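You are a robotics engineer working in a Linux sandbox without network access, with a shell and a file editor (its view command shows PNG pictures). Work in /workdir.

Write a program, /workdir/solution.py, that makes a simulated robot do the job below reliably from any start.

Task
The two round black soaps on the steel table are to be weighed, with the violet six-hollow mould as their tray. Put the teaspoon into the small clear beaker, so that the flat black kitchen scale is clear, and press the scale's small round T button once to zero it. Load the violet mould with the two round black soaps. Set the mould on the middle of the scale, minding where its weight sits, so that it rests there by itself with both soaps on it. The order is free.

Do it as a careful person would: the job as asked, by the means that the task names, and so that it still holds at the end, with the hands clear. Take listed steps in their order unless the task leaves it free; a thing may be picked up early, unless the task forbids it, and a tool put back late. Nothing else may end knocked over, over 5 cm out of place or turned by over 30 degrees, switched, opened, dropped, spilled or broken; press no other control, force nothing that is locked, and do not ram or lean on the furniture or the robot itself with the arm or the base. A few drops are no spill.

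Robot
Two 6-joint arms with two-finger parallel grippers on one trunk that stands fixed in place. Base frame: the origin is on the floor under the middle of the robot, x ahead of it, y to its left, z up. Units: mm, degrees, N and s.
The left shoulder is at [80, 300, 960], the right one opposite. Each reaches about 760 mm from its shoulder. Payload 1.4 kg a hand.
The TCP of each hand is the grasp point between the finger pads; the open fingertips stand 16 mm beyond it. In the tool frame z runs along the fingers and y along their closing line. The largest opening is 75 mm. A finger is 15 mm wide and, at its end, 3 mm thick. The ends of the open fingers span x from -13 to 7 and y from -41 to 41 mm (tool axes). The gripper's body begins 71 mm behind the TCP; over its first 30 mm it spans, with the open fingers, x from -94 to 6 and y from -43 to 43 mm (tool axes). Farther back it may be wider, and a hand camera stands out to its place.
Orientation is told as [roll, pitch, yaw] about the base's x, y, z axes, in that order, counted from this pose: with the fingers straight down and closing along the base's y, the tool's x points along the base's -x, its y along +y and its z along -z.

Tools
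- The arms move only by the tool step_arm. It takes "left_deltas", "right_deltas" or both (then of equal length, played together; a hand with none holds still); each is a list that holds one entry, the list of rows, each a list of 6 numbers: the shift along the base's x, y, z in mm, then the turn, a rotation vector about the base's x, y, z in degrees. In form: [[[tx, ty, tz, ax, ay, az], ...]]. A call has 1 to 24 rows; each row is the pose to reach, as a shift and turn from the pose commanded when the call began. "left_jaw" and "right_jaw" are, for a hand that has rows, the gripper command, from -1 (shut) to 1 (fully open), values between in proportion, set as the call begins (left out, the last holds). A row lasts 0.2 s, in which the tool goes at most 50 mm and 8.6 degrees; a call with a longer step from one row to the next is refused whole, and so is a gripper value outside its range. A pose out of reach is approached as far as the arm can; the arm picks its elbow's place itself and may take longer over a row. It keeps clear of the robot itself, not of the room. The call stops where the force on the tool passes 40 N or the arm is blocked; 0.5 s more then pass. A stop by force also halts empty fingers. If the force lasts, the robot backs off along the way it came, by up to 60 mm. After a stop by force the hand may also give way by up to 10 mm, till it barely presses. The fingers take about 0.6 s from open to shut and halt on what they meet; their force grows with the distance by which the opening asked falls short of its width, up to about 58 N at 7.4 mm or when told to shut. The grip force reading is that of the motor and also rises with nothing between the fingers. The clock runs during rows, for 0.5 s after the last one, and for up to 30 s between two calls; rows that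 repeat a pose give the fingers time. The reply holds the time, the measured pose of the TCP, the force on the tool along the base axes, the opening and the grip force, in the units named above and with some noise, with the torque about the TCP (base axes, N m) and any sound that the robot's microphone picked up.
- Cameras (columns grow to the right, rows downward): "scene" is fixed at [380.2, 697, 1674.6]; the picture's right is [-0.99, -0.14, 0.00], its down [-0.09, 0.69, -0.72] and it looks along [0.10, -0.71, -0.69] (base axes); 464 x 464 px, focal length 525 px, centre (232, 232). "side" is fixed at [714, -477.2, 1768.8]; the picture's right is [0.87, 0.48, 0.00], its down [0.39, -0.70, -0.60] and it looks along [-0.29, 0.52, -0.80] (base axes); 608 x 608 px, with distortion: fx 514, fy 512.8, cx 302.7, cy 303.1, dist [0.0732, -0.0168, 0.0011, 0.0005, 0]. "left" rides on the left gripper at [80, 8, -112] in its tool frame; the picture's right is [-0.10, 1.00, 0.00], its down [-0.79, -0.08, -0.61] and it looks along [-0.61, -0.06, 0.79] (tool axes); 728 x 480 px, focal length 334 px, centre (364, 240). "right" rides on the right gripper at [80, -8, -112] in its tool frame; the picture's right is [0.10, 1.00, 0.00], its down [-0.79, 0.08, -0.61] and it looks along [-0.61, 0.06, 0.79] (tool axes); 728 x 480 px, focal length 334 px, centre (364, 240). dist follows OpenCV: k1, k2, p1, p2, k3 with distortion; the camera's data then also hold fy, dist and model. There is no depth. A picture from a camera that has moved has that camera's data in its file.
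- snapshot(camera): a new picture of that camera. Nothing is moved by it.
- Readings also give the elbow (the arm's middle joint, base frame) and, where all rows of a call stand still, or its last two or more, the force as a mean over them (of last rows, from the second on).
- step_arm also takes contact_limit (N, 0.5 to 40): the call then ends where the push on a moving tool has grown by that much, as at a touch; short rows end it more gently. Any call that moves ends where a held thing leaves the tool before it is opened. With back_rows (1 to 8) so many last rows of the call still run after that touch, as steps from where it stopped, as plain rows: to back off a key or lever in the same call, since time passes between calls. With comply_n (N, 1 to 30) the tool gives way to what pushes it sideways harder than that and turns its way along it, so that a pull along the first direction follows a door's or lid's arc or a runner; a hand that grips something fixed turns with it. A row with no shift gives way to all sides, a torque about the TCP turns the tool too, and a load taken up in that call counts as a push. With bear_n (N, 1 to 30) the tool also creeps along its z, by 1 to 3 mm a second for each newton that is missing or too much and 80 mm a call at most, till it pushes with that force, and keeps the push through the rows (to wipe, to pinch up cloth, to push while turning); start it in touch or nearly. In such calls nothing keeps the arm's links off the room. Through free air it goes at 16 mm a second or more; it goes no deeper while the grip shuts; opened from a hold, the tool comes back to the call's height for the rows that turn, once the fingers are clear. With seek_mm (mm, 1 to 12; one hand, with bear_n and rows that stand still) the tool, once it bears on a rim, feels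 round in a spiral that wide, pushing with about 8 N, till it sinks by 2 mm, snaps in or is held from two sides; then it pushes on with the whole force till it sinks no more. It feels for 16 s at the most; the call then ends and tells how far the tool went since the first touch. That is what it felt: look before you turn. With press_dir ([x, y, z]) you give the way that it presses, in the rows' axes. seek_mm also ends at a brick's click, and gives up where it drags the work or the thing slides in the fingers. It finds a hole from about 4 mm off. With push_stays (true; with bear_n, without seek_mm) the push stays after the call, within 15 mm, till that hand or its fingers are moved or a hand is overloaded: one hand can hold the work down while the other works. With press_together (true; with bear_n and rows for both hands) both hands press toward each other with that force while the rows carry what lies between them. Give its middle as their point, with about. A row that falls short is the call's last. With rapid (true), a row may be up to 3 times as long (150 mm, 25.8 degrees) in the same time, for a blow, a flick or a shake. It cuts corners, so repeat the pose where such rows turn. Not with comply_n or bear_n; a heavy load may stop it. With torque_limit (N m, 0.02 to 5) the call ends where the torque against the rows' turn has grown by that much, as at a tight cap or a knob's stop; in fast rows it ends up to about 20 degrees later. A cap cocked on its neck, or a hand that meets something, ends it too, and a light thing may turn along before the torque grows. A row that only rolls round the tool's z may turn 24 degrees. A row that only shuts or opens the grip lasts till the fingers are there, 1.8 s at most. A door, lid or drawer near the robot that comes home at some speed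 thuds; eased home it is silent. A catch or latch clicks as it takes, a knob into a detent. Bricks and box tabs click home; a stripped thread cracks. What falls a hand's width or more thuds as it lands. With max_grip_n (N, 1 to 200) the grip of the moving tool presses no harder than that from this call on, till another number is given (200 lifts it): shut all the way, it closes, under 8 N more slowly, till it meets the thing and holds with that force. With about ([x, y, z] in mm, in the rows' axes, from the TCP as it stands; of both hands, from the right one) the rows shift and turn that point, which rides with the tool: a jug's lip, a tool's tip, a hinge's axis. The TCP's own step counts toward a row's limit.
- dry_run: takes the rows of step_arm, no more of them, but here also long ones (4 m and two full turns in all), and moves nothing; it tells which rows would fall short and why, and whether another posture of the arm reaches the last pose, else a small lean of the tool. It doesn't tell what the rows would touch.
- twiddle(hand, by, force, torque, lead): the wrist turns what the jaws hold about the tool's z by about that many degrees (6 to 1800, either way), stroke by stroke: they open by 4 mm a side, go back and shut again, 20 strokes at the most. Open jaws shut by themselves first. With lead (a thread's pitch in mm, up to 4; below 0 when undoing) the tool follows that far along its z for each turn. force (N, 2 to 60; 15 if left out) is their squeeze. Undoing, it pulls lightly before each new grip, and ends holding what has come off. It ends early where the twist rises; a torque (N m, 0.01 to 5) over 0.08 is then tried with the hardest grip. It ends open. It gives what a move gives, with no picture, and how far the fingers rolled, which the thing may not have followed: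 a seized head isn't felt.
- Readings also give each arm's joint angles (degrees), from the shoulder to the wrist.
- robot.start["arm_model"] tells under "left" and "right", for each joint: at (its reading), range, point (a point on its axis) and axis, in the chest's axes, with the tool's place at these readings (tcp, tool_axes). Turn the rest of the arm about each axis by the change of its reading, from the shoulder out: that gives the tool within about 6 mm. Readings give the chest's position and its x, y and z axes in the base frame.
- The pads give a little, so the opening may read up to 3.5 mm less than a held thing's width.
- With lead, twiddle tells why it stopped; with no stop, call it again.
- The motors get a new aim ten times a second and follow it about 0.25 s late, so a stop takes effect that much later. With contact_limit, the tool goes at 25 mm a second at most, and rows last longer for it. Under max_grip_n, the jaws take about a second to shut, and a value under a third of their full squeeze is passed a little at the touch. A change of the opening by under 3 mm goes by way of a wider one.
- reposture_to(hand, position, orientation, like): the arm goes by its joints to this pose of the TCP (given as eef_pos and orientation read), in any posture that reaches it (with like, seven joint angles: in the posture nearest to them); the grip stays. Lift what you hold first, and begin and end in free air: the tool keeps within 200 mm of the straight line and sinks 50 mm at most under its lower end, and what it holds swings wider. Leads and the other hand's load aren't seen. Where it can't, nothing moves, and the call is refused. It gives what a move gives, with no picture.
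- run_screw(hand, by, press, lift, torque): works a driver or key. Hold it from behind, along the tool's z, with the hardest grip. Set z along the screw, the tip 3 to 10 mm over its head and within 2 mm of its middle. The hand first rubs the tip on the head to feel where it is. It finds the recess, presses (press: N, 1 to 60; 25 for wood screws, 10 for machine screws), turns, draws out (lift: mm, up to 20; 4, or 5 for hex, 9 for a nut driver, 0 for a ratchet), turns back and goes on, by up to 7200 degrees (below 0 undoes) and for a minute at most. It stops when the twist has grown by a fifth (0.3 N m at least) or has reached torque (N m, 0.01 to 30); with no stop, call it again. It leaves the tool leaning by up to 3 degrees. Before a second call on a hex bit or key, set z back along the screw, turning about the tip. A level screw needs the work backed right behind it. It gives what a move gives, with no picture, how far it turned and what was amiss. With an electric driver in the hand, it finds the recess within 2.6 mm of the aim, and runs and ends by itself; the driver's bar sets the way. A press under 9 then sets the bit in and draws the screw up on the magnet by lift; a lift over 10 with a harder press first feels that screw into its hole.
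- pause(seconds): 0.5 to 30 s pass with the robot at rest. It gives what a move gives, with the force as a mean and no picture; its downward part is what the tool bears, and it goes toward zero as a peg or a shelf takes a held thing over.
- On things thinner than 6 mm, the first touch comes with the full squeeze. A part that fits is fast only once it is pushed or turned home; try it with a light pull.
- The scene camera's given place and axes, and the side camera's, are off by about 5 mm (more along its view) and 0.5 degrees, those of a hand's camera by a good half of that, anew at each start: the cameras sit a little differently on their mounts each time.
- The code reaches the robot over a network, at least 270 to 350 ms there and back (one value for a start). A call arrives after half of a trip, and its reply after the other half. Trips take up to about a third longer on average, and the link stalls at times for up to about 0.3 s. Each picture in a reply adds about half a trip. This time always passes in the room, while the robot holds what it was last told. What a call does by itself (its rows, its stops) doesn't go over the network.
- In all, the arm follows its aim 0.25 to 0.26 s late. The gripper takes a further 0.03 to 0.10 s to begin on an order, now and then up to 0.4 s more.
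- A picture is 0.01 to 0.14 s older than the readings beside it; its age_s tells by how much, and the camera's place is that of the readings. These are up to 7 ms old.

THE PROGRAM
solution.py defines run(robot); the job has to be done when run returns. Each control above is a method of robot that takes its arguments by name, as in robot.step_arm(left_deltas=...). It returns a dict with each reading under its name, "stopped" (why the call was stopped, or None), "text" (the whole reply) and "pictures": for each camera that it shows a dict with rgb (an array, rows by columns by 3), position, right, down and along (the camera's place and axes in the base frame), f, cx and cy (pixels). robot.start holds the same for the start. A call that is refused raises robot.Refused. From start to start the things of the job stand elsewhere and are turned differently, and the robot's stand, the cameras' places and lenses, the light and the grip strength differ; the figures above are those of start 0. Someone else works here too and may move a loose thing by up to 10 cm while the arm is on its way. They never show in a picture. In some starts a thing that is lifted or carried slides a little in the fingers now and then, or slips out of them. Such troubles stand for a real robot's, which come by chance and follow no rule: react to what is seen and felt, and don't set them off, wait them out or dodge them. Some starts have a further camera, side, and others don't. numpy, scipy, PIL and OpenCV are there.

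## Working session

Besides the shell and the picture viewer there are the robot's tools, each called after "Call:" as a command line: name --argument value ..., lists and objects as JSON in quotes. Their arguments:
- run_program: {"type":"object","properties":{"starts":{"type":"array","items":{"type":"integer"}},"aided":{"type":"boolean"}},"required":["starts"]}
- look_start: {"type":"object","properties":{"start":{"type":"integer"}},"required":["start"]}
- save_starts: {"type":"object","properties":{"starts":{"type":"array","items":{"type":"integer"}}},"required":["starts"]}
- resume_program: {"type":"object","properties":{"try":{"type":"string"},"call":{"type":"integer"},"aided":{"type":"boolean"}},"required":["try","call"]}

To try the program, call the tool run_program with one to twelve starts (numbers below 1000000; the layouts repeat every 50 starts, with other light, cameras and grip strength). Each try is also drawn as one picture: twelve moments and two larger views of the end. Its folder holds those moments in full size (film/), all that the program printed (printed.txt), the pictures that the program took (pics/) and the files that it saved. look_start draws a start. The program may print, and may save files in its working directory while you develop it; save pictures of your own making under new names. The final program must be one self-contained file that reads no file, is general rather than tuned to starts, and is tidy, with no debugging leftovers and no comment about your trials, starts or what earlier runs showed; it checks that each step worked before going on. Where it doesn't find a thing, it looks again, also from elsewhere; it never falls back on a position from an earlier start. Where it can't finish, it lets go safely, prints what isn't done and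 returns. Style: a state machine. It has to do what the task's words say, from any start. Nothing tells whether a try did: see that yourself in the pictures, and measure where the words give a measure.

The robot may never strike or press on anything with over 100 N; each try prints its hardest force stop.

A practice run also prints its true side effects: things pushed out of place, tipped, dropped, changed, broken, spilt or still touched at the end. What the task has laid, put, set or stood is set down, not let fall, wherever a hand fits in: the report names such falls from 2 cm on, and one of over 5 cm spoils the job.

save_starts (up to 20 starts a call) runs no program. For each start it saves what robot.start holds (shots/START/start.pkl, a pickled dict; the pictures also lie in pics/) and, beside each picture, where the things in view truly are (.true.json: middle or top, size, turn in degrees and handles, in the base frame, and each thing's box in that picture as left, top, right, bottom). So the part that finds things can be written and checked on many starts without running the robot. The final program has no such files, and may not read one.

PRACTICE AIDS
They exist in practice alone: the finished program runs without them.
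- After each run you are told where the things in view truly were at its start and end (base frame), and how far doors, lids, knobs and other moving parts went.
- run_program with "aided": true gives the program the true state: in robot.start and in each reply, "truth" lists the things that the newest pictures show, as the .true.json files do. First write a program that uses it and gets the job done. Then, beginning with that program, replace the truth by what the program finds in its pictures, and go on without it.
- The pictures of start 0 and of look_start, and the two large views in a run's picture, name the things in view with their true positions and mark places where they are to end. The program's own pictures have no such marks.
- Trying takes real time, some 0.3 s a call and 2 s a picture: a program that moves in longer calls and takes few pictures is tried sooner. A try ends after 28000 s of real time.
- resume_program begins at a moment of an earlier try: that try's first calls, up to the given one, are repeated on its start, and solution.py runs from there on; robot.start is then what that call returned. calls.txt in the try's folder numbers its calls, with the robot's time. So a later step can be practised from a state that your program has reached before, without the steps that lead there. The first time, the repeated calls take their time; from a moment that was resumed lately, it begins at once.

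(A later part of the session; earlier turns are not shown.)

```bash
cd /workdir; cat src/b_view.py src/c_room.py
```

```text
# ---------------------------------------------------------------- pictures

FINGER_OUTER = np.array([[7.1, 19.6, -44.5], [7.1, 13.3, -29.5], [7.1, 6.9, -14.5], [7.1, 5.0, -4.5],
                         [7.1, 3.3, 5.5], [7.1, 2.0, 12.5]])
FINGER_INNER = np.array([[-32.0, 0, -21.5], [-24.4, 0, -9.5], [-18.1, 0, 0.5], [-11.0, 0, 8.5], [-6.5, 0, 13.5]])
FINGER_REST = np.array([[7.1, 0, 16], [-6, 0, 16], [7.1, 0, -60], [7.1, 27, -58], [-60, 0, -40]])


def finger_points(points, width, side):
    return (points + [0, width / 2, 0]) * [1, side, 1]


class Edges:
    """Points on a thing's edges. Across each, a feature of the picture falls along the normal
    (a step) or peaks (a ridge). The real edge may lie off them by slack."""

    def __init__(self, points, tangents, normals, feature, ridge=False, weight=1.0, slack=0.0):
        self.points, self.tangents, self.normals = points, unit(tangents), normals
        self.feature, self.ridge, self.weight, self.slack = feature, ridge, weight, slack

    @classmethod
    def chain(cls, corners, normal, feature, step=4.0, **options):
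        """Along a polyline; without a normal, the feature falls to the right of a level line."""
        corners = np.asarray(corners, float)
        along = np.r_[0, np.cumsum(np.linalg.norm(np.diff(corners, axis=0), axis=1))]
        count = max(int(along[-1] / step), 2)
        at = (np.arange(count) + 0.5) * along[-1] / count
        place = lambda s: np.stack([np.interp(s, along, corners[:, k]) for k in range(3)], 1)
        tangents = unit(place(at + step / 4) - place(at - step / 4))
        normals = np.cross(tangents, Z) if normal is None else np.tile(normal, (count, 1))
        return cls(place(at), tangents, normals, feature, **options)

    def only(self, chosen):
        return Edges(self.points[chosen], self.tangents[chosen], self.normals[chosen],
                     self.feature, self.ridge, self.weight, self.slack)


def ring(centre, radius, first=0.0, last=360.0):
    a = np.radians(np.linspace(first, last, 97))
    return np.asarray(centre, float) + radius * np.stack([np.cos(a), np.sin(a), 0 * a], 1)


def rounded_box(centre, half_x, half_y, radius):
    corners = [ring(np.add(centre, [sx * (half_x - radius), sy * (half_y - radius), 0]), radius, 90 * k, 90 * k + 90)
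               for k, (sx, sy) in enumerate(((1, 1), (-1, 1), (-1, -1), (1, -1)))]
    return np.vstack(corners + [corners[0][:1]])


class View:
    """A picture with its camera, whose true pose is a function of the belief."""

    def __init__(self, name, picture, belief, arm=None):
        self.name, self.belief, self.arm = name, belief, arm
        self.rgb = np.asarray(picture["rgb"])[..., :3].astype(np.float32)
        left, _, right = np.linalg.svd(np.array([picture[k] for k in ("right", "down", "along")], float).T)
        self.given = pose(picture["position"], left @ right)
        self.focal = np.array([picture["f"], picture.get("fy", picture["f"])], float)
        self.centre = np.array([picture["cx"], picture["cy"]], float) - 0.5
        self.distortion = picture.get("dist")
        self.features = {}
        self.free = np.ones(self.rgb.shape[:2], np.uint8)
        if arm is None:
            self.errors = [name]
            if name not in belief.part:
                belief.set(name, 0, [5, 5, 10, 0.5, 0.5, 0.5])
        else:
            if not hasattr(arm, "mount"):
                arm.mount = inverse(arm.reading) @ self.given
            self.q = arm.chain.joints(self.given @ inverse(arm.mount))
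            self.width = arm.width
            self.errors = arm.errors + [name + " mount"]

    def on_hand(self, x=None):
        return nudged(self.arm.mount, self.belief.get(self.name + " mount", x))

    def camera(self, x=None):
        if self.arm is None:
            return self.given @ nudged(np.eye(4), self.belief.get(self.name, x))
        return self.arm.true_pose(self.q, x) @ self.on_hand(x)

    def project(self, points, camera=None):
        camera = self.camera() if camera is None else camera
        d = (points - camera[:3, 3]) @ camera[:3, :3]
        uv = np.where(d[..., 2:] > 5, d[..., :2] / np.maximum(d[..., 2:], 5), 9.0)
        if self.distortion is not None:
            k1, k2, p1, p2, k3 = self.distortion
            u, v = uv[..., 0], uv[..., 1]
            r = np.minimum(u * u + v * v, 1.5)
            gain = 1 + r * (k1 + r * (k2 + r * k3))
            uv = np.stack([u * gain + 2 * p1 * u * v + p2 * (r + 2 * u * u),
                           v * gain + 2 * p2 * u * v + p1 * (r + 2 * v * v)], -1)
        return uv * self.focal + self.centre

    def hide(self, pixels, border=5):
        hull = cv2.convexHull(np.clip(pixels, -3000, 3000).astype(np.int32))
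        cv2.fillConvexPoly(self.free, hull, 0)
        cv2.polylines(self.free, [hull], True, 0, 2 * border)

    def hide_balls(self, balls):
        camera = self.camera()
        depths = (balls[:, :3] - camera[:3, 3]) @ camera[:3, 2]
        for (u, v), depth, radius in zip(self.project(balls[:, :3], camera), depths, balls[:, 3]):
            if depth > 60:
                cv2.circle(self.free, (int(u), int(v)), int((radius + 6) * self.focal[0] / depth), 0, -1)

    def hide_fingers(self):
        for side in (-1, 1):
            points = finger_points(np.vstack([FINGER_OUTER, FINGER_INNER, FINGER_REST]), self.width, side)
            self.hide(self.project(points, self.on_hand()))
        rail = np.array([[x, y, -45] for x in (-92, -120) for y in (-80, 80)] + [[7, -75, -60], [7, 75, -60]])
        self.free[int(self.project(rail, self.on_hand())[:, 1].min()):] = 0

    def sees(self, pixels):
        return self.sample(self.free, pixels, 0) > 0.99

    @staticmethod
    def sample(image, pixels, outside=np.nan):
        return map_coordinates(image, [pixels[..., 1], pixels[..., 0]], np.float32, 1, cval=outside)

    def feature(self, name):
        """A number for each pixel, scaled so that a clear edge steps by about 1. 'dark' is 'light' negated."""
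        if name not in self.features:
            r, g, b = cv2.split(cv2.GaussianBlur(self.rgb, (0, 0), 0.8))
            self.features[name] = {
                "violet": lambda: (np.minimum(r, b) - 0.7 * g) / 40,
                "light": lambda: np.log((r + g + b) / 3 + 25),
                "dark": lambda: -np.log((r + g + b) / 3 + 25),
                "black": lambda: -np.log(np.minimum((r + g + b) / 3 + 4 * np.maximum(np.minimum(r, b) - g - 6, 0), 170) + 25),
                "orange": lambda: (r - b - 0.25 * r - 12) / 25,
                "green": lambda: np.maximum(g - (r + b) / 2, -12) / 16,
            }[name]()
        return self.features[name]

    def across(self, edges, camera):
        """Where the edge points show, and the edges' normals there."""
        at = self.project(edges.points, camera)
        tangent = unit(self.project(edges.points + 0.3 * edges.tangents, camera) - at)
        normal = tangent[:, ::-1] * [1, -1]
        outward = self.project(edges.points + 0.3 * edges.normals, camera) - at
        return at, normal * np.where((outward * normal).sum(1) < 0, -1, 1)[:, None]

    def measure(self, edges, camera, reach):
        """For each edge point: its slope over the camera's twist, the offset to the picture's edge, its strength."""
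        at, normal = self.across(edges, camera)
        s = np.arange(-reach - 3, reach + 3.01, 0.5)
        pixels = at[:, None] + s[:, None] * normal[:, None]
        profile = np.where(self.sees(pixels), self.sample(self.feature(edges.feature), pixels), np.nan)
        if edges.ridge:
            response = profile[:, 6:-6] - np.maximum(profile[:, :-12], profile[:, 12:])
        else:
            response = profile[:, 4:-8] - profile[:, 8:-4]
        s = s[6:-6]
        visible = np.isfinite(response[:, len(s) // 2])
        response = np.nan_to_num(response)
        k = np.clip((np.sqrt(np.maximum(response, 0)) * np.exp(-0.4 * (s / reach) ** 2)).argmax(1), 1, len(s) - 2)
        a, b, c = (response[np.arange(len(k)), k + j] for j in (-1, 0, 1))
        offset = s[k] + 0.5 * np.clip(0.5 * (a - c) / np.minimum(a - 2 * b + c, -1e-6), -1, 1)
        ray = edges.points - camera[:3, 3]
        d = ray @ camera[:3, :3]
        depth = np.maximum(d[:, 2:], 5)
        pull = normal * self.focal / depth
        pull = np.c_[pull, -(pull * d[:, :2] / depth).sum(1)] @ camera[:3, :3].T
        return (-np.c_[pull, np.radians(np.cross(ray, pull))], offset, np.where(visible, b, np.nan),
                edges.slack * self.focal[0] / depth[:, 0])

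    def shift_to_match(self, outline, camera, reach=72):
        """Coarse search for a camera that is off by some degrees. Gives the twist to try first."""
        best, fields = (-np.inf, None), {}
        for name in {edges.feature for edges in outline}:
            smooth = cv2.GaussianBlur(self.feature(name), (0, 0), 3)
            slopes = np.stack([cv2.Sobel(smooth, cv2.CV_32F, 1, 0), cv2.Sobel(smooth, cv2.CV_32F, 0, 1)]) / 8
            slopes *= self.free / (np.hypot(*slopes) + 0.04)
            fields[name] = np.pad(slopes, ((0, 0), (reach, reach), (reach, reach)))
        for roll in (-6, -3, 0, 3, 6):
            for ahead in (-12, 0, 12):
                twist = np.r_[camera[:3, 2] * ahead, camera[:3, 2] * roll]
                score, spots = np.zeros((reach + 1, reach + 1), np.float32), []
                for edges in outline:
                    at, normal = self.across(edges, nudged(camera, twist))
                    inside = ((at > 0) & (at < np.array(self.free.shape[::-1]) - 1)).all(1)
                    spots.append(at[inside])
                    for (u, v), n in zip(at[inside].astype(int), normal[inside] * edges.weight):
                        patch = fields[edges.feature][:, v:v + 2 * reach + 1:2, u:u + 2 * reach + 1:2]
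                        score -= n[0] * patch[0] + n[1] * patch[1]
                if score.max() > best[0] and score.max() > 0:
                    shift = 2.0 * np.array(np.unravel_index(score.argmax(), score.shape))[::-1] - reach
                    was = np.vstack(spots).mean(0)
                    rays = unit(np.c_[(np.array([was + shift, was]) - self.centre) / self.focal, [1, 1]])
                    best = score.max(), twist + np.r_[0, 0, 0, camera[:3, :3] @ np.degrees(np.cross(*rays))]
        return best[1]

    def scores(self, kind, centre, reach):
        """How well a thing matches at each yaw on a level grid of places round the centre."""
        outline_for, yaws, cell, mark = kind.outline, kind.yaws, kind.cell, kind.mark
        camera = self.camera()
        eye = camera[:3, 3] - centre
        pad = int(max(np.abs(e.points[:, :2]).max() for e in outline_for(eye)) * 1.5 / cell) + 2
        nx, ny = 2 * (np.asarray(reach) / cell).astype(int) + 1
        grid = np.stack(np.meshgrid(np.arange(nx + 2 * pad) - pad - nx // 2, np.arange(ny + 2 * pad) - pad - ny // 2,
                                    [0], indexing="ij"), -1)[:, :, 0] * cell + centre
        blur = max(0.35 * cell * self.focal[0] / np.linalg.norm(eye), 0.3)

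        @lru_cache(None)
        def flat(feature, level):
            pixels = self.project(grid + level * Z, camera)
            return (self.sample(cv2.GaussianBlur(self.feature(feature), (0, 0), blur), pixels, 0),
                    cv2.erode(self.sees(pixels).astype(np.uint8), np.ones((5, 5))))

        @lru_cache(None)
        def response(feature, ridge, level, direction):
            image, seen = flat(feature, level)
            across, along = np.tensordot(spin(2, -direction)[:2, :2], np.mgrid[-5:6, -5:6], 1)

            def strip(offset):
                kernel = np.exp(-0.5 * ((across - offset) / 0.6) ** 2 - 0.5 * (along / 1.8) ** 2)
                return cv2.filter2D(image, -1, kernel / kernel.sum())

            if ridge:
                rise = np.maximum(strip(0) - np.maximum(strip(-3), strip(3)), -0.01)
            else:
                rise = (strip(-1.3) - strip(1.3)) / 5
            return seen * rise / (np.abs(rise) + 0.03)

        total = np.zeros((len(yaws), nx, ny), np.float32)
        for score, R in zip(total, spin(2, yaws)):
            outline = outline_for(eye @ R)
            for edges in outline:
                points, directions = edges.points @ R.T, np.round(heading(edges.normals @ R.T) / 20) % 18 * 20
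                cells = np.round(points[:, :2] / cell).astype(int) + pad
                for (i, j), level, direction in zip(cells, 3 * np.round(points[:, 2] / 3), directions):
                    score += edges.weight * response(edges.feature, edges.ridge, level, direction)[i:i + nx, j:j + ny]
            score /= sum(e.weight * len(e.points) for e in outline)
        if mark:
            feature, height, radius = mark
            disc = cv2.getStructuringElement(cv2.MORPH_ELLIPSE, (2 * int(radius / cell) + 1,) * 2)
            total *= 0.5 + 0.5 * np.clip(cv2.dilate(np.multiply(*flat(feature, height)), disc), 0, 1)[pad:-pad, pad:-pad]
        return grid[pad:-pad, pad:-pad], total

    def fit(self, outline, relative, names, coarse=False, reach=None, needed=0.6, fewest=25):
        """Match an outline to the picture and, if enough of it is there, let the belief learn from it.

        relative(x) is the camera's pose in the outline's frame. Gives the share of edge points found."""
        camera = relative(self.belief.x)
        H = self.belief.slope(relative, names)
        spread = H @ self.belief.P @ H.T + np.diag(np.square([0.25, 0.25, 0.25, 0.04, 0.04, 0.04]))
        twist = self.shift_to_match(outline, camera) if coarse else np.zeros(6)
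        if twist is None:
            return 0.0
        reach = reach or (16 if self.arm else 7)
        for width in np.geomspace(reach, 3 if self.arm else 2, 8).round():
            parts = [self.measure(edges, nudged(camera, twist), width) for edges in outline]
            J, offset, strength, slack = (np.concatenate(column) for column in zip(*parts))
            seen = np.isfinite(strength)
            trust = np.clip(np.nan_to_num(strength) / 0.1 - 0.4, 0, 1)
            trust *= np.concatenate([np.full(len(e.points), e.weight) for e in outline])
            weights = trust
            for _ in range(5):
                weights = weights / (max(width / 2, 1.2) ** 2 + (2 * slack) ** 2)
                information, pull = (J.T * weights) @ J, (J.T * weights) @ offset
                change = np.linalg.solve(information + inverse(spread), pull - inverse(spread) @ twist)
                miss = offset - J @ change
                weights = trust / (1 + (miss / np.hypot(max(width / 3, 0.8), slack)) ** 2) ** 2
            twist = twist_between(camera, nudged(nudged(camera, twist), change))
        found = (np.abs(miss) < np.hypot(1.3, slack)) & (np.nan_to_num(strength) > 0.07)
        share = found.sum() / max(seen.sum(), 1) if found.sum() >= fewest else 0.0
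        self.surprise = float(twist @ inverse(spread) @ twist)
        self.last = (outline, nudged(camera, twist), found, seen, miss)
        if share >= needed and self.surprise < 60:
            self.belief.update(H, spread, twist, information)
            return share
        return 0.0

    def fit_fingers(self):
        outline = [Edges.chain(finger_points(points, self.width, side), np.array([0, side * way, 0]), "dark", 2.0)
                   for side in (-1, 1) for points, way in ((FINGER_OUTER, 1), (FINGER_INNER, -1))]
        return self.fit(outline, self.on_hand, [self.name + " mount"], reach=25)

    def fit_thing(self, name, outline, **options):
        return self.fit(outline, lambda x: inverse(place_of(self.belief, name, x)) @ self.camera(x),
                        self.errors + [name, "table"], **options)


def place_of(belief, name, x=None):
    """A thing's frame: its origin is under its middle, on what it stands on."""
    px, py, height, yaw = belief.get(name, x)
    return pose([px, py, belief.get("table", x)[0] + height], spin(2, yaw))


# ---------------------------------------------------------------- keeping clear

#         half length, half width, corner radius, height
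SIZES = {"scale": (110, 85, 20, 18), "mould": (86, 125.5, 12, 30), "beaker": (37, 37, 37, 95),
         "soap": (32.5, 32.5, 32.5, 24), "spoon": (70, 14, 14, 14), "button": (8, 8, 8, 21),
         "filled beaker": (58, 58, 58, 135)}


def gap_to(size, points):
    """Signed distance from points, in a thing's frame, to the upright prism that holds the thing."""
    half_x, half_y, radius, height = size
    dx, dy = np.abs(points[..., 0]) - half_x + radius, np.abs(points[..., 1]) - half_y + radius
    aside = np.hypot(np.maximum(dx, 0), np.maximum(dy, 0)) + np.minimum(np.maximum(dx, dy), 0) - radius
    above = points[..., 2] - height
    return np.hypot(np.maximum(aside, 0), np.maximum(above, 0)) + np.minimum(np.maximum(aside, above), 0)


def beads(first, last, count):
    """A row of balls, each given as x, y, z, radius."""
    return np.linspace(first, last, count)


def fingertip_balls(width):
    return np.array([[x, side * (width / 2 + 1.5), z, 1.5] for side in (-1, 1)
                     for x, z in ((5.5, 14.5), (-5, 14.5), (5.5, 2), (-15, 2))])


def hand_balls(width):
    """The hand behind its fingertips, with its camera and wrist."""
    half = width / 2
    side = np.vstack([beads([4, half + 3, -10, 3], [-2, half + 13, -52, 10], 4),
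                      beads([-21, half + 3, -10, 3], [-30, half + 5, -22, 4], 2),
                      beads([-45, half + 6, -34, 6], [-84, half + 8, -56, 10], 3),
                      beads([-14, 28, -78, 22], [-74, 28, -78, 22], 3)])
    return np.vstack([side, side * [1, -1, 1, 1], beads([-44, 0, -115, 45], [-44, 0, -175, 48], 2),
                      beads([25, 0, -102, 9], [62, 0, -112, 9], 3), beads([88, -6, -118, 15], [88, 6, -118, 15], 2)])


class Room:
    """The table and the things on it, each a (frame, size)."""

    def __init__(self, table, solids):
        self.table, self.solids = table, [(inverse(frame), size) for frame, size in solids]

    def distance(self, points):
        least = points[..., 2] - self.table
        for into, size in self.solids:
            least = np.minimum(least, gap_to(size, points @ into[:3, :3].T + into[:3, 3]))
        return least

    def gap(self, T, balls):
        """Least distance to anything from balls that ride on the poses T."""
        return (self.distance(apply(T, balls[:, :3])) - balls[:, 3]).min(-1)


def moved_balls(T, balls):
    return np.c_[apply(T, balls[:, :3]), balls[:, 3]]


def combinations(*choices):
    return [column.ravel() for column in np.meshgrid(*choices, indexing="ij")]


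def whole_hand(width):
    return np.vstack([fingertip_balls(width), hand_balls(width)])


def joint_line(arm, first, last, speed):
    """Joint readings after first up to last, at about so many mm a row."""
    poses = arm.chain.tool(np.linspace(first, last, 9))
    ways = np.array([twist_between(a, b) for a, b in zip(poses, poses[1:])])
    longest = max(np.linalg.norm(ways[:, :3], axis=1).max(), 5.5 * np.linalg.norm(ways[:, 3:], axis=1).max())
    return np.linspace(first, last, int(8 * longest / speed) + 2)[1:]


def route(arm, goal, room, balls, speed):
    """The shortest way to a true pose that keeps well clear, and the gap that it keeps."""
    low, high = arm.chain.limits.T + np.array([[3], [-3]])
    end = np.clip(arm.joints_for(goal), low - 2, high + 2)

    def raised(q, by):
        T = arm.chain.tool(q)
        inward = unit((arm.chain.base - T[:3, 3]) * [1, 1, 0])
        return np.clip(arm.chain.joints(shifted(T, by * Z + max(by - 50, 0) * 0.7 * inward)), low, high)

    best = (-np.inf,)
    for first, second in zip(*combinations([0, 30, 60, 110, 180], [0, 30, 60, 110, 180])):
        stops = [arm.q] + [raised(q, by) for q, by in ((arm.q, first), (end, second)) if by] + [end]
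        path = np.vstack([joint_line(arm, a, b, speed) for a, b in zip(stops, stops[1:])])
        gaps = room.gap(arm.true_pose(np.vstack([arm.q, path])), balls)
        steps = np.arange(len(gaps))
        wanted = np.minimum(28, np.minimum(gaps[0] + 8 * steps, gaps[-1] + 8 * steps[::-1]))
        merit = (gaps - wanted).min() - 0.15 * len(path)
        if merit > best[0]:
            best = merit, path, gaps[1:].min()
    return best[1:]


def strain(arm, room, balls, *poses):
    """For each set of hand poses: 0 if all are easy, more near a joint's end or a thing, inf if one can't be."""
    margin = np.min([arm.margin(T) for T in poses], 0)
    gap, near = np.zeros(margin.shape), margin > 2
    gap[near] = np.min([room.gap(T[near], balls) for T in poses], 0)
    return np.where(gap > 2, np.maximum(8 - margin, 0) + np.maximum(10 - gap, 0), np.inf)


def viewpoint(arm, point, room, balls, swing=0.0, distance=260.0, busy=None):
    """A hand pose whose camera has the point in the clear part of its picture, from about swing to the side.

    busy are balls on the other hand: the pose keeps away from them and looks past them."""
    turned, tilt, away = combinations(np.arange(-60, 61, 15), np.arange(0, 46, 5), distance + np.arange(-40, 281, 40))
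    R = hand_turn(heading(point - arm.chain.base) + turned, tilt)
    T = pinch(point, R, [80, 0, -112] + away[:, None] * unit(np.array([-0.35, 0, 1])))
    cost = np.abs(turned - swing) * 0.6 + np.abs(tilt - 12) + np.abs(away - distance) * 0.15
    cost += 50 * np.maximum(5 - arm.margin(T), 0) + 10 * np.maximum(35 - room.gap(T, balls), 0)
    if busy is not None:
        sight = np.linspace(apply(T, [80, 0, -112]), point, 12, axis=1)[:, :-2]
        for points, wanted in ((apply(T, balls[:, :3]), 110), (sight, 30)):
            gaps = np.linalg.norm(points[:, :, None] - busy[:, :3], axis=-1) - busy[:, 3]
            cost += 3 * np.maximum(wanted - gaps.min((1, 2)), 0)
    return T[cost.argmin()]
```

```bash
cd /workdir; cat src/d_things.py src/e_world.py src/f_plans.py
```

```text
# ---------------------------------------------------------------- what the things look like
# Each outline is in the thing's frame and depends on where the eye is in that frame.

HOLLOWS = [(x, y) for x in (-40.5, 40.5) for y in (-79, 0, 79)]
MOULD_EDGES = [Edges.chain(rounded_box([0, 0, 30], 86, 125.5, 12), None, "violet", 6)] + [
    Edges.chain(ring([x, y, 30], 33)[::-1], None, "violet", 7) for x, y in HOLLOWS]
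SCALE_RIM = Edges.chain(rounded_box([0, 0, 18], 110, 85, 20), None, "black", 5, slack=0.4)
SCALE_DISPLAY = Edges.chain(rounded_box([-86.5, 0, 18], 12.5, 31, 1), None, "green", 3, weight=2.0)
BEAKER_EDGES = [Edges.chain(ring([0, 0, z], r), None, "dark", 3.5, ridge=True, slack=0.8)
                for r, z in ((34.8, 95), (24, 0.5))]

#                         along, half width, height
SPOON_SHAPE = np.array([[-69, 3.0, 3], [-65, 4.6, 3], [-55, 4.8, 3], [-40, 4.3, 3.5], [-30, 3.9, 5], [0, 2.8, 10],
                        [18, 2.5, 13], [25, 4, 11], [32, 11, 10], [40, 14, 9.5], [48, 14.5, 9], [58, 12.5, 8],
                        [66, 7.5, 7], [70, 2, 7]])
SPOON_SIDES = Edges.chain(np.vstack([SPOON_SHAPE * [1, -1, 1], SPOON_SHAPE[::-1]]), None, "light", 3, slack=0.6)
SPOON_SPINE = Edges.chain(SPOON_SHAPE[1:8] * [1, 0, 1], None, "light", 3, ridge=True, weight=2.0)


def facing(edges, eye):
    """Above 0 where the side under an edge is turned to the eye."""
    return (unit((eye - edges.points) * [1, 1, 0]) * edges.normals).sum(1)


def mould_outline(eye):
    return MOULD_EDGES


def scale_outline(eye):
    return [SCALE_RIM.only(((eye - SCALE_RIM.points) * SCALE_RIM.normals).sum(1) < 10), SCALE_DISPLAY]


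def beaker_outline(eye):
    return BEAKER_EDGES


def soap_outline(eye):
    """The far top edge and the flanks; on the near side the soap merges with its mirror image."""
    toward = heading(eye)
    aside = np.degrees(np.arccos(32.3 / max(np.hypot(*eye[:2]), 33)))
    outline = [Edges.chain(ring([0, 0, 21], 31.7, toward + aside, toward + 360 - aside), None, "black", 2.5, slack=1.2)]
    for angle in (toward - aside, toward + aside):
        out = spin(2, angle) @ X
        outline.append(Edges.chain([32.3 * out + 2 * Z, 32.3 * out + 20 * Z], out, "black", 3, slack=0.6))
    return outline


def spoon_outline(eye):
    if np.linalg.norm(eye) < 450:
        return [SPOON_SIDES]
    return [SPOON_SIDES.only(SPOON_SIDES.points[:, 0] > 28), SPOON_SPINE]


Kind = namedtuple("Kind", "outline yaws cell score share mark", defaults=[None])
KINDS = {"mould": Kind(mould_outline, np.arange(-90, 90, 3), 3.0, 0.35, 0.5),
         "scale": Kind(scale_outline, np.arange(-180, 180, 4), 3.0, 0.45, 0.55),
         "beaker": Kind(beaker_outline, [0], 1.5, 0.33, 0.45),
         "soap": Kind(soap_outline, [0], 2.0, 0.55, 0.6, ("orange", 21, 22)),
         "spoon": Kind(spoon_outline, np.arange(-180, 180, 4), 1.5, 0.5, 0.45)}
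SOAPS = ("soap 1", "soap 2")
THINGS = ("mould", "scale", *SOAPS, "beaker", "spoon")
PAN = np.array([18.0, 0, 18])
BUTTON = np.array([-86.0, -55, 21])


def kind_of(name):
    return name.split()[0]


def body_balls(name):
    """Points round the foot and the top of a thing, in its frame."""
    half_x, half_y, radius, height = SIZES[kind_of(name)]
    foot = Edges.chain(rounded_box([0, 0, 0], half_x, half_y, radius), None, None, 16).points
    return np.pad(np.vstack([foot, foot + height * Z]), ((0, 0), (0, 1)))


# ---------------------------------------------------------------- the world as it is believed to be

TABLE = 900.0
WORK_AREA = (np.array([590.0, 20, TABLE]), (220, 540))
Hold = namedtuple("Hold", "name frame origin")


class World:
    """Both arms, the cameras and the things whose places are known."""

    def __init__(self, robot):
        self.robot, self.belief = robot, Belief()
        self.belief.set("table", TABLE, [2.0])
        self.arms = {hand: Arm(robot, self.belief, hand) for hand in HANDS}
        self.fixed = {camera: None for camera in robot.start["pictures"] if camera not in HANDS}
        self.known, self.spoon_in_beaker = set(), False
        for hand, arm in self.arms.items():
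            View(hand, robot.start["pictures"][hand], self.belief, arm).fit_fingers()

    def place(self, name):
        return place_of(self.belief, name)

    def put(self, name, T, sigma=4.0):
        """Believe a thing to stand at about this pose."""
        height = self.ground(T[:3, 3], name)
        turned = 0.01 if len(KINDS[kind_of(name)].yaws) == 1 else sigma
        self.belief.set(name, [T[0, 3], T[1, 3], height, heading(T[:3, 0])], [sigma, sigma, 0.4, turned])
        self.known.add(name)

    def over(self, name, points):
        """How far outside a thing's footprint the points lie; below 0 inside."""
        return gap_to(SIZES[kind_of(name)], apply(inverse(self.place(name)), points) * [1, 1, 0] - 999 * Z)

    def ground(self, points, name):
        """The height over the table at which a thing would rest at these points."""
        height = np.zeros(np.shape(points)[:-1])
        for support in {"scale": (), "beaker": (), "mould": ("scale",)}.get(name, ("scale", "mould")):
            if support in self.known:
                top = self.belief.get(support)[2] + SIZES[support][3]
                height = np.where(self.over(support, points) < 0, top, height)
        return height

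    def room(self, *skip):
        """What a hand has to keep clear of. Till the tall beaker is found, it may stand anywhere."""
        solids = [(self.place(name), SIZES["filled beaker" if name == "beaker" and self.spoon_in_beaker
                                           else kind_of(name)]) for name in sorted(self.known - set(skip))]
        unseen = "beaker" not in self.known and "beaker" not in skip and not any(a.held for a in self.arms.values())
        return Room(self.belief.get("table")[0] + (SIZES["beaker"][3] if unseen else 0), solids)

    def picture(self, camera):
        """A new picture, with the robot and what it holds masked out."""
        view = View(camera, self.robot.snapshot(camera=camera)["pictures"][camera], self.belief, self.arms.get(camera))
        for arm in self.arms.values():
            if arm is view.arm:
                view.hide_fingers()
            else:
                joints = np.c_[arm.chain.skeleton(arm.q), [55, 55, 45, 45]]
                links = [beads(a, b, 8) for a, b in zip(joints, joints[1:])]
                view.hide_balls(np.vstack(links + [moved_balls(arm.true_pose(), whole_hand(arm.width))]))
            if arm.held:
                view.hide(view.project(apply(arm.true_pose() @ arm.held.frame, body_balls(arm.held.name)[:, :3])))
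        return view

    def track(self, view, name, **options):
        """Whether a thing shows where it is believed to be. If so, the belief learns from it."""
        frame, eye = self.place(name), view.camera()[:3, 3]
        in_front, outline = self.room(name, "beaker", "spoon"), []
        for edges in KINDS[kind_of(name)].outline(apply(inverse(frame), eye)):
            points = apply(frame, edges.points)
            rays = points[:, None] + unit(eye - points)[:, None] * np.arange(6, 200, 8)[:, None]
            outline.append(edges.only(in_front.distance(rays).min(1) > 0))
        return view.fit_thing(name, outline, needed=KINDS[kind_of(name)].share, **options)

    def allowed(self, name, points, height):
        """Whether a thing can stand at these points, this high over the table."""
        free = np.abs(self.ground(points, name) - height) < 3
        for other in self.known - {name, "spoon"}:
            if -3 < height - self.belief.get(other)[2] < SIZES[kind_of(other)][3] - 3:
                free &= self.over(other, points) > min(SIZES[kind_of(name)][:2]) - 14
        return free

    def candidates(self, view, name, centre, reach):
        """The best matches of a thing in a picture, each as (score, pose).

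        The area is searched in tiles, over each of which the line of sight changes little."""
        kind, found = KINDS[kind_of(name)], []
        tiles = np.ceil(np.multiply(reach, 3.5) / np.linalg.norm(view.camera()[:3, 3] - centre)).astype(int)
        half = np.divide(reach, tiles)
        sample = np.stack(combinations(*np.linspace(-half, half, 12).T, [0]), 1)
        for index in np.ndindex(*tiles):
            middle = np.r_[centre[:2] + (2 * np.array(index) + 1 - tiles) * half, TABLE]
            for height in np.unique(self.ground(middle + sample, name).round()):
                grid, scores = view.scores(kind, middle + height * Z, half + 4)
                best = np.where(self.allowed(name, grid, height), scores.max(0), -1)
                i, j = np.unravel_index(best.argmax(), best.shape)
                found.append((best[i, j], pose(grid[i, j], spin(2, kind.yaws[scores[:, i, j].argmax()]))))
        return sorted(found, key=lambda match: -match[0])

    def search(self, view, name, centre, reach):
        """Look for a thing anew in a part of the picture."""
        self.known.discard(name)
        for score, T in self.candidates(view, name, centre, reach)[:3]:
            if score > KINDS[kind_of(name)].score:
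                self.put(name, T, 10.0)
                if self.track(view, name, reach=10 if view.arm else 5):
                    return True
                self.known.discard(name)
        return False

    def overview(self, fresh=True):
        """The pictures of the fixed cameras."""
        if fresh:
            self.fixed = {camera: self.picture(camera) for camera in self.fixed}
        return list(self.fixed.values())

    def spot(self, name):
        """Whether a fixed camera shows a thing, where it was or elsewhere."""
        views = self.overview()
        if name in self.known and any([self.track(view, name) for view in views]):
            return True
        return any(self.search(view, name, *WORK_AREA) for view in views)

    def check(self, view):
        """The known things that a picture shows in their places."""
        return {name for name in THINGS if name in self.known and self.track(view, name)}

    def look(self, camera):
        view = self.picture(camera)
        return view, self.check(view)


# ---------------------------------------------------------------- plans
# A grip is the hand's pose in the frame of the thing that it takes.

Handling = namedtuple("Handling", "opening squeeze widths near weight")
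HANDLING = {"spoon": Handling(22, 30, (4.3, 11), 10, 0.25), "soap": Handling(75, 30, (58, 68), 27, 0.9),
            "mould": Handling(56, 200, (12, 27), 27, 1.2), "beaker": Handling(26, 15, (0.5, 9), 25, 0.8)}
HOVER = 50 * Z
SOAP_SPOTS = np.array([[12, 39.5, 30], [12, -39.5, 30]])


def spoon_grips():
    """Grips across the handle with the fingertips on the ground, and what each costs in firmness."""
    along, flip, pitch, lean = combinations([-30, -40], [0, 180], np.arange(-20, 56, 5), [-20, -10, 0, 10, 20])
    R = spin(0, lean) @ hand_turn(flip, pitch)
    grips = pinch(along[:, None] * X, R, [0, 0, 12])
    lowest = apply(grips, fingertip_balls(9)[:, :3])[..., 2].min(1) - 1.5
    return shifted(grips, -lowest[:, None] * Z), (lean / 9) ** 2 + np.maximum(np.abs(pitch) - 35, 0) / 5 + (along < -35)


def spoon_drops(beaker):
    """Poses of the spoon, bowl down, over the beaker and standing in it, and what each costs."""
    toward, lean, roll = combinations(np.arange(0, 360, 45), [0, 10, 20], np.arange(0, 360, 15))
    toward, lean, roll = (v[(lean > 0) | (toward == 0)] for v in (toward, lean, roll))
    R = spin(2, toward) @ spin(1, 90 - lean) @ spin(0, roll)
    inside = pinch(beaker + (7 + 40 * np.cos(np.radians(lean)))[:, None] * Z, R, [30, 0, 8])
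    return pinch(beaker + 142 * Z, R, [48, 0, 8]), inside, (lean / 10) ** 2


def insertion_costs(world, arm, grips):
    above, inside, cost = spoon_drops(world.place("beaker")[:3, 3])
    return cost + strain(arm, world.room("spoon"), whole_hand(26), above @ grips[:, None], inside @ grips[:, None])


def plan_spoon(world):
    """The arm, how it takes the spoon, how it then holds it, and where it lays it down again.

    The last is None if that hold gets it into the beaker. Fingers that close askew turn the spoon."""
    grips, firmness = spoon_grips()
    skew = np.array([0, -15, 15, -30, 30])
    turned = pose(-35 * X) @ pose(R=spin(2, skew)) @ pose(35 * X)
    x, y, yaw = combinations(np.arange(-60, 61, 30), np.arange(-50, 51, 25), np.arange(0, 360, 15))
    spots = pose(np.c_[x, y, 0 * x + 18], spin(2, yaw))
    spine = apply(spots, np.linspace([-66, 0, 0], [58, 0, 0], 7))
    safe = (gap_to(SIZES["scale"], spine - 999 * Z) < -8) & (np.linalg.norm(spine - BUTTON, axis=-1) > 32)
    spots = world.place("scale") @ spots[safe.all(1)]
    arms, room = list(world.arms.values()), world.room("spoon")

    def lying(places):
        poses = places[:, None] @ grips
        return np.stack([strain(arm, room, hand_balls(24), poses, shifted(poses, HOVER / 2)) for arm in arms], 1)

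    onward = finish = np.stack([insertion_costs(world, arm, grips).min(1) for arm in arms])
    on_spots = lying(spots)
    for _ in range(3):
        relaid = 14 + on_spots + (on_spots + firmness + onward).min((1, 2))[:, None, None]
        onward = np.minimum(finish, relaid.min(0))
    total = lying(world.place("spoon") @ turned) + firmness + onward + (skew[:, None, None] / 5) ** 2
    if not np.isfinite(total.min()):
        raise Setback("no hand can get the spoon into the beaker from where it lies")
    k, a, g = np.unravel_index(total.argmin(), total.shape)
    spot = None if finish[a, g] <= onward[a, g] else spots[relaid[:, a, g].argmin()]
    return arms[a], turned[k] @ grips[g], grips[g], spot


def plan_soap(world, name, spot):
    """The arm, its grip and the soap's pose on the spot."""
    turned, tilt = np.meshgrid(np.arange(-75, 76, 5), np.arange(15, 61, 5))
    room, frame, best = world.room(name), world.place(name), (np.inf,)
    for arm in world.arms.values():
        ends = [pinch(point + 16.5 * Z, hand_turn(heading(point - arm.chain.base) + turned, tilt), [-2, 0, 8])
                for point in (frame[:3, 3], spot)]
        take, leave = (strain(arm, room, whole_hand(75), T, shifted(T, HOVER)) + np.abs(turned) / 30 for T in ends)
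        costs = take.min(1) + leave.min(1) + np.abs(tilt[:, 0] - 28) / 8
        k = costs.argmin()
        if costs[k] < best[0]:
            grip = inverse(frame) @ ends[0][k, take[k].argmin()]
            best = costs[k], arm, grip, ends[1][k, leave[k].argmin()] @ inverse(grip)
    if not np.isfinite(best[0]):
        raise Setback(f"no hand can bring {name} to the mould")
    return best[1:]


def facing_robot(mould):
    """The turn of the mould's frame, none or half, after which its x points away from the robot."""
    return pose(R=spin(2, 0 if mould[0, 0] > 0 else 180))


def plan_mould(world, beaker_stays=True):
    """The arm, its grip on a wall between two hollows and the mould's pose on the pan."""
    mould, scale = world.place("mould"), world.place("scale")
    wall, tilt = combinations([-39.5, 39.5], np.arange(40, 61, 5))
    grips = facing_robot(mould) @ pose(np.c_[0 * wall - 46.5, wall, 0 * wall + 25], hand_turn(0, tilt))
    aside, yaw = combinations(np.arange(0, -31, -3), np.arange(0, 51, 5))
    goals = scale @ pose(PAN + np.c_[0 * aside - 2, aside, 0 * aside], spin(2, yaw)) @ facing_robot(mould)
    cost = np.abs(aside) * 0.7 + np.abs(yaw - 10) / 10 + np.abs(tilt - 48)[:, None] / 5
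    crowding = 12 + SIZES["beaker"][0] - np.array([
        gap_to(SIZES["mould"], apply(inverse(goal), world.place("beaker")[:3, 3]) - 999 * Z) for goal in goals])
    cost = cost + np.maximum(crowding, 0) * (1.5 if beaker_stays else 0.2) + 99 * (crowding > 12) * beaker_stays
    room, best = world.room("mould", "spoon", *SOAPS, *([] if beaker_stays else ["beaker"])), (np.inf,)
    take, leave, balls = mould @ grips, goals @ grips[:, None], whole_hand(56)
    for arm in world.arms.values():
        costs = cost + strain(arm, room, balls, take, shifted(take, HOVER))[:, None]
        costs += strain(arm, room, balls, leave, shifted(leave, HOVER / 2))
        g, k = np.unravel_index(costs.argmin(), costs.shape)
        if costs[g, k] < best[0]:
            best = costs[g, k], arm, grips[g], goals[k], crowding[k]
    if not np.isfinite(best[0]):
        raise Setback("no hand can bring the mould to the scale")
    return best[1:]


def plan_beaker(world, goal):
    """The arm and its grip on the rim with which the beaker can be set at the goal."""
    side, turned, tilt = combinations([-1, 1], np.arange(-60, 61, 10), np.arange(10, 46, 5))
    frame, best = world.place("beaker"), (np.inf,)
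    for arm in world.arms.values():
        toward = heading(frame[:3, 3] - arm.chain.base) - heading(frame[:3, 0]) + turned
        grips = pinch(spin(2, toward) @ Y * 33.5 * side[:, None] + 84 * Z, hand_turn(toward, tilt), [-2, 0, 8])
        costs = np.abs(turned) / 30 + tilt / 8 + strain(
            arm, world.room("beaker"), whole_hand(26), frame @ grips, shifted(frame @ grips, HOVER), goal @ grips)
        if costs.min() < best[0]:
            best = costs.min(), arm, grips[costs.argmin()]
    if not np.isfinite(best[0]):
        raise Setback("no hand can shift the beaker")
    return best[1:]


def plan_button(world):
    """The arm, and the pose in the scale's frame in which its shut fingertips touch the T button."""
    turned, tilt = combinations(np.arange(-45, 46, 15), np.arange(10, 51, 5))
    scale, best = world.place("scale"), (np.inf,)
    for arm in world.arms.values():
        toward = heading(apply(scale, BUTTON) - arm.chain.base) - heading(scale[:3, 0]) + turned
        touches = pinch(BUTTON, hand_turn(toward, tilt), [5, 0, 16])
        T = scale @ touches
        costs = np.abs(turned) / 30 + tilt / 5 + strain(arm, world.room(), hand_balls(0), T, shifted(T, HOVER))
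        if costs.min() < best[0]:
            best = costs.min(), arm, touches[costs.argmin()]
    if not np.isfinite(best[0]):
        raise Setback("no hand reaches the T button")
    return best[1:]
```

```bash
cd /workdir; cat dev/debug.py dev/lg.sh dev/lib.py dev/ed.py dev/mont.py dev/mk.sh; ls runs | tail -8
```

```text
# ===== development harness
import pickle, traceback, time as _time
np.set_printoptions(precision=1,suppress=True,linewidth=200)
_L=open('log.txt','w'); _S={'n':0,'t':0,'truth':{},'call':0}
def _log(*a): print(f"{_S['t']:6.1f} c{_S['call']}",*a,file=_L,flush=True)
_TN={'spoon':'teaspoon'}
def _truth(name,near):
    c=[t for t in _S['truth'].get(_TN.get(name,kind_of(name)),[]) if 'centre' in t]
    return min(c,key=lambda t:np.linalg.norm(np.array(t['centre'])-near)) if c else None
class _R:
    def __init__(s,r): s.r=r; s.start=r.start; s.Refused=r.Refused
    def snapshot(s,camera):
        r=s.r.snapshot(camera=camera); _S['n']+=1; _S['call']+=1; _S['truth']={}
        for t in r.get('truth',[]): _S['truth'].setdefault(t['name'].split()[-1],[]).append(t)
        return r
    def step_arm(s,**k):
        r=s.r.step_arm(**k); _S['t']=r['t']; _S['call']+=1
        x=[l for l in r['text'].split('\n') if any(w in l for w in('heard','reach','short'))]
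        if x or r['stopped']: _log('   !!',r['stopped'],x)
        return r
def _wrap(cls,name,after=None,before=None):
    f=getattr(cls,name)
    def g(s,*a,**k):
        if before: before(s,*a,**k)
        r=f(s,*a,**k)
        if after: after(s,r,*a,**k)
        return r
    g.__name__=name; setattr(cls,name,g)
for _n in [n for n,f in vars(Job).items() if callable(f) and n not in('__init__','run','choose','loose_soaps','off_middle','undone')]:
    _wrap(Job,_n,before=lambda s,*a,_n=_n,**k:_log('=====',_n,getattr(s,'setback','') if _n=='recover' else ''))
for _n in ('find','take','carry','set_down','calibrate'):
    _wrap(Worker,_n,before=lambda s,*a,_n=_n,**k:_log(' --',_n,*[x.hand if isinstance(x,Arm) else x for x in a if isinstance(x,(str,Arm))]))
def _moved(s,r,path,**k):
    T=s.true_pose(); m=twist_between(s.chain.tool(path[-1]),s.reading)
    _log(f'   {s.hand[0]} {len(path)}r',T[:3,3].round(),f'tilt {np.degrees(np.arccos(-T[2,2])):.0f} miss',m[:3],f'{np.linalg.norm(m[3:]):.1f} w {s.width} F {np.linalg.norm(s.force):.0f} mg {s.chain.margin(path).min():.0f} tz {(s.chain.tool(s.q+s.trim)-s.reading)[2,3]:.0f}','T' if k.get('touching') else '',*([np.round(x,1) for x in(path[-1]-s.q,s.trim,s.lag)] if abs(m[:3]).max()>9 else []))
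_wrap(Arm,'follow',_moved)
def _spy(s,r,*a,**k):
    if s.held and 'truth' in s.robot.start:
        s.robot.snapshot(camera='side'); T=s.true_pose()@s.held.frame; c=apply(T,[0,0,SIZES[kind_of(s.held.name)][3]/2]); t=_truth(s.held.name,c)
        if t: _log('      held',s.held.name,'in hand off',(np.array(t['centre'])-c)@T[:3,:3],'yaw',t.get('yaw'),round(heading(T[:3,0])),'tilt',t.get('tilt'),round(np.degrees(np.arccos(T[2,2]))),'w',s.width)
_wrap(Arm,'step',_spy)
_wrap(Arm,'set_jaw',lambda s,r,w,**k:_log(f'   {s.hand[0]} jaw {w} -> {s.width}'))
def _pic(w,v,camera):
    v.n=_S['n']; _log(f'  pic {v.n} {camera}')
    pickle.dump(dict(camera=camera,cam=v.camera(),rgb=cv2.imencode('.jpg',v.rgb.astype(np.uint8),[1,95])[1],free=cv2.imencode('.png',v.free)[1],focal=v.focal,centre=v.centre,distortion=v.distortion,truth=_S['truth'],
        places={n:w.place(n) for n in THINGS if n in w.belief.part},known=set(w.known),arms={h:(a.true_pose(),a.width,a.held and tuple(a.held)) for h,a in w.arms.items()}),open(f'v{v.n:03d}.pkl','wb'))
_wrap(World,'picture',_pic)
def _tr(w,r,v,name,**k):
    if not hasattr(v,'last'): return
    o,c,found,seen,miss=v.last; del v.last
    if seen.sum()<12: return
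    P=w.place(name); t=_truth(name,P[:3,3]); e=''
    if t: e=f"err {P[:2,3]-t['centre'][:2]}"+(f" {wrap(heading(P[:3,0])-t['yaw'],360 if name=='spoon' else 90):.0f}" if name in('spoon','mould','scale') else '')
    _log(f"      {'ok ' if r else 'NO '}{name} {found.sum()}/{seen.sum()}={found.sum()/seen.sum():.2f} s{v.surprise:.0f} {e}")
_wrap(World,'track',_tr)
_wrap(World,'candidates',lambda w,r,v,name,*a:_log('      cand',name,[(round(float(s),2),T[:3,3].round().tolist()) for s,T in r[:3]]))
def run(robot):
    try: Job(_R(robot)).run()
    except Exception: _log(traceback.format_exc()); print(traceback.format_exc()[-700:])
    _log('end')
#!/bin/bash
# lg.sh run [from-pattern] [lines]: compact log
f=$(ls -d /workdir/runs/$1*/ | head -1)log.txt
awk -v p="${2:-.}" '$0~p{f=1} f' $f | sed -E 's/^ *([0-9]+)\.[0-9] c[0-9]+ +/\1 /; s/\. +/ /g; s/\[ +/[/g; s/ +/ /g' | awk '/ (ok|NO) /{ $1=""; printf " |%s",$0; next} {printf "\n%s",$0}' | sed -E 's/ [0-9]+\/([0-9]+)=0?/ n\1 /g; s/ err//g' | head -${3:-80} | cut -c1-260
import sys,pickle,json,glob,os,numpy as np,cv2
np.set_printoptions(precision=1,suppress=True,linewidth=170)
def load_src(*names):
    g={}
    exec(compile(''.join(open('/workdir/src/'+n).read() for n in names),'src','exec'),g); return g
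def start(n): return pickle.load(open(f'/workdir/shots/{n}/start.pkl','rb'))
def truth(n):
    d={}
    for f in sorted(glob.glob(f'/workdir/shots/{n}/pics/*.true.json')):
        for t in json.load(open(f))['things']:
            L=d.setdefault(t['name'].split()[-1],[])
            if not any(u.get('centre')==t.get('centre') for u in L): L.append(t)
    return d
ALL=[n for n in range(50) if n!=16]
def dataset(g,pattern='/workdir/runs/012_start*/data.pkl'):
    """yields (n, tag, view, true camera, truth) with cameras calibrated on the true mould"""
    from types import SimpleNamespace as NS
    G=NS(**g); HOL=[(x,y) for x in(-40.5,40.5) for y in(-79,0,79)]
    M=[G.Edges.chain(G.rounded_box([0,0,30],86,125.5,12),None,'violet',5)]+[G.Edges.chain(G.ring([x,y,30],33)[::-1],None,'violet',5) for x,y in HOL]
    for f in sorted(glob.glob(pattern)):
        n=int(f.split('start')[1].split('/')[0]); st,D=pickle.load(open(f,'rb')); T=truth(n%50)
        b=G.Belief(); arms={h:G.Arm(NS(start=st),b,h) for h in G.HANDS}; b.set('table',900,[.01]); b.set('mould',[*T['mould'][0]['centre'][:2],0,0],[.01]*4)
        for h in G.HANDS: G.View(h,st['pictures'][h],b,arms[h]).fit_fingers()
        for cam,tag,r,rd in D:
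            for h in G.HANDS: arms[h].read(rd[h])
            if cam in arms: b.fade(cam+' play',.3,G.Arm.PLAY)
            v=G.View(cam,r['pictures'][cam],b,arms.get(cam))
            if cam in arms: v.hide_fingers()
            v.fit_thing('mould',M,coarse=(tag=='first'),reach=None if cam in arms else 12,needed=.45)
            for t in r['truth']:
                k=t['name'].split()[-1]
                if k in('teaspoon','beaker'): T[k]=[t]
            yield n,cam+' '+tag,v,v.camera(),dict(T)
def crop(v,c,centre,r,size=190,lines=()):
    p=v.project(np.array([centre],float),c)[0]; k=size/2/(r*v.focal[0]/max((centre-c[:3,3])@c[:3,2],30))
    M=np.array([[k,0,size/2-p[0]*k],[0,k,size/2-p[1]*k]]); im=cv2.warpAffine(v.rgb[...,::-1].astype(np.uint8),M,(size,size),flags=cv2.INTER_CUBIC)
    for L in lines:
        for q in v.project(L,c)@M[:,:2].T+M[:,2]:
            if (0<=q).all() and (q<size).all(): im[int(q[1]),int(q[0])]=(0,0,255)
    return im
def cached(g,tags=None):
    for n,tag,d,c,T in pickle.load(open('/tmp/views.pkl','rb')):
        if tags and tag not in tags: continue
        v=g['View'].__new__(g['View']); v.__dict__.update(d); v.rgb=v.rgb.astype(np.float32); v.features={}; v.camera=lambda x=None,c=c: c; v.arm=None
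        yield n,tag,v,c,T
def saved(g,run,n):
    d=pickle.load(open(f'/workdir/runs/{run}/v{n:03d}.pkl','rb'))
    v=g['View'].__new__(g['View']); v.__dict__.update({k:d[k] for k in('focal','centre','distortion')}); v.rgb=cv2.imdecode(d['rgb'],1).astype(np.float32); v.free=cv2.imdecode(d['free'],0)
    v.features={}; v.camera=lambda x=None,c=d['cam']: c; v.arm=None
    return v,d
def sub(f,*pairs):
    f='/workdir/'+f; s=open(f).read()
    for a,b in zip(pairs[::2],pairs[1::2]):
        assert a in s,(f,a); s=s.replace(a,b)
    open(f,'w').write(s)
def between(f,a,b,new):
    f='/workdir/'+f; s=open(f).read(); i=s.index(a); j=s.index(b,i+1) if b else len(s)
    open(f,'w').write(s[:i]+new+s[j:])
import sys, cv2, numpy as np
def montage(files, out, cols, size=None):
    ims=[cv2.imread(f) if isinstance(f,str) else f for f in files]
    if size: ims=[cv2.resize(i,size,interpolation=cv2.INTER_AREA) for i in ims]
    h=max(i.shape[0] for i in ims); w=max(i.shape[1] for i in ims)
    rows=(len(ims)+cols-1)//cols
    M=np.zeros((rows*h,cols*w,3),np.uint8)
    for k,i in enumerate(ims): M[k//cols*h:k//cols*h+i.shape[0],k%cols*w:k%cols*w+i.shape[1]]=i
    cv2.imwrite(out,M)
if __name__=='__main__':
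    montage(sys.argv[3:],sys.argv[1],int(sys.argv[2]))
#!/bin/bash
cd /workdir; cat src/[a-g]_*.py $@ > solution.py; python3 -m pyflakes solution.py 2>/dev/null; python3 -c "import solution"
012_start4
012_start44
012_start8
013_start0
014_start0
015_start0
016_start4
016_start9
```

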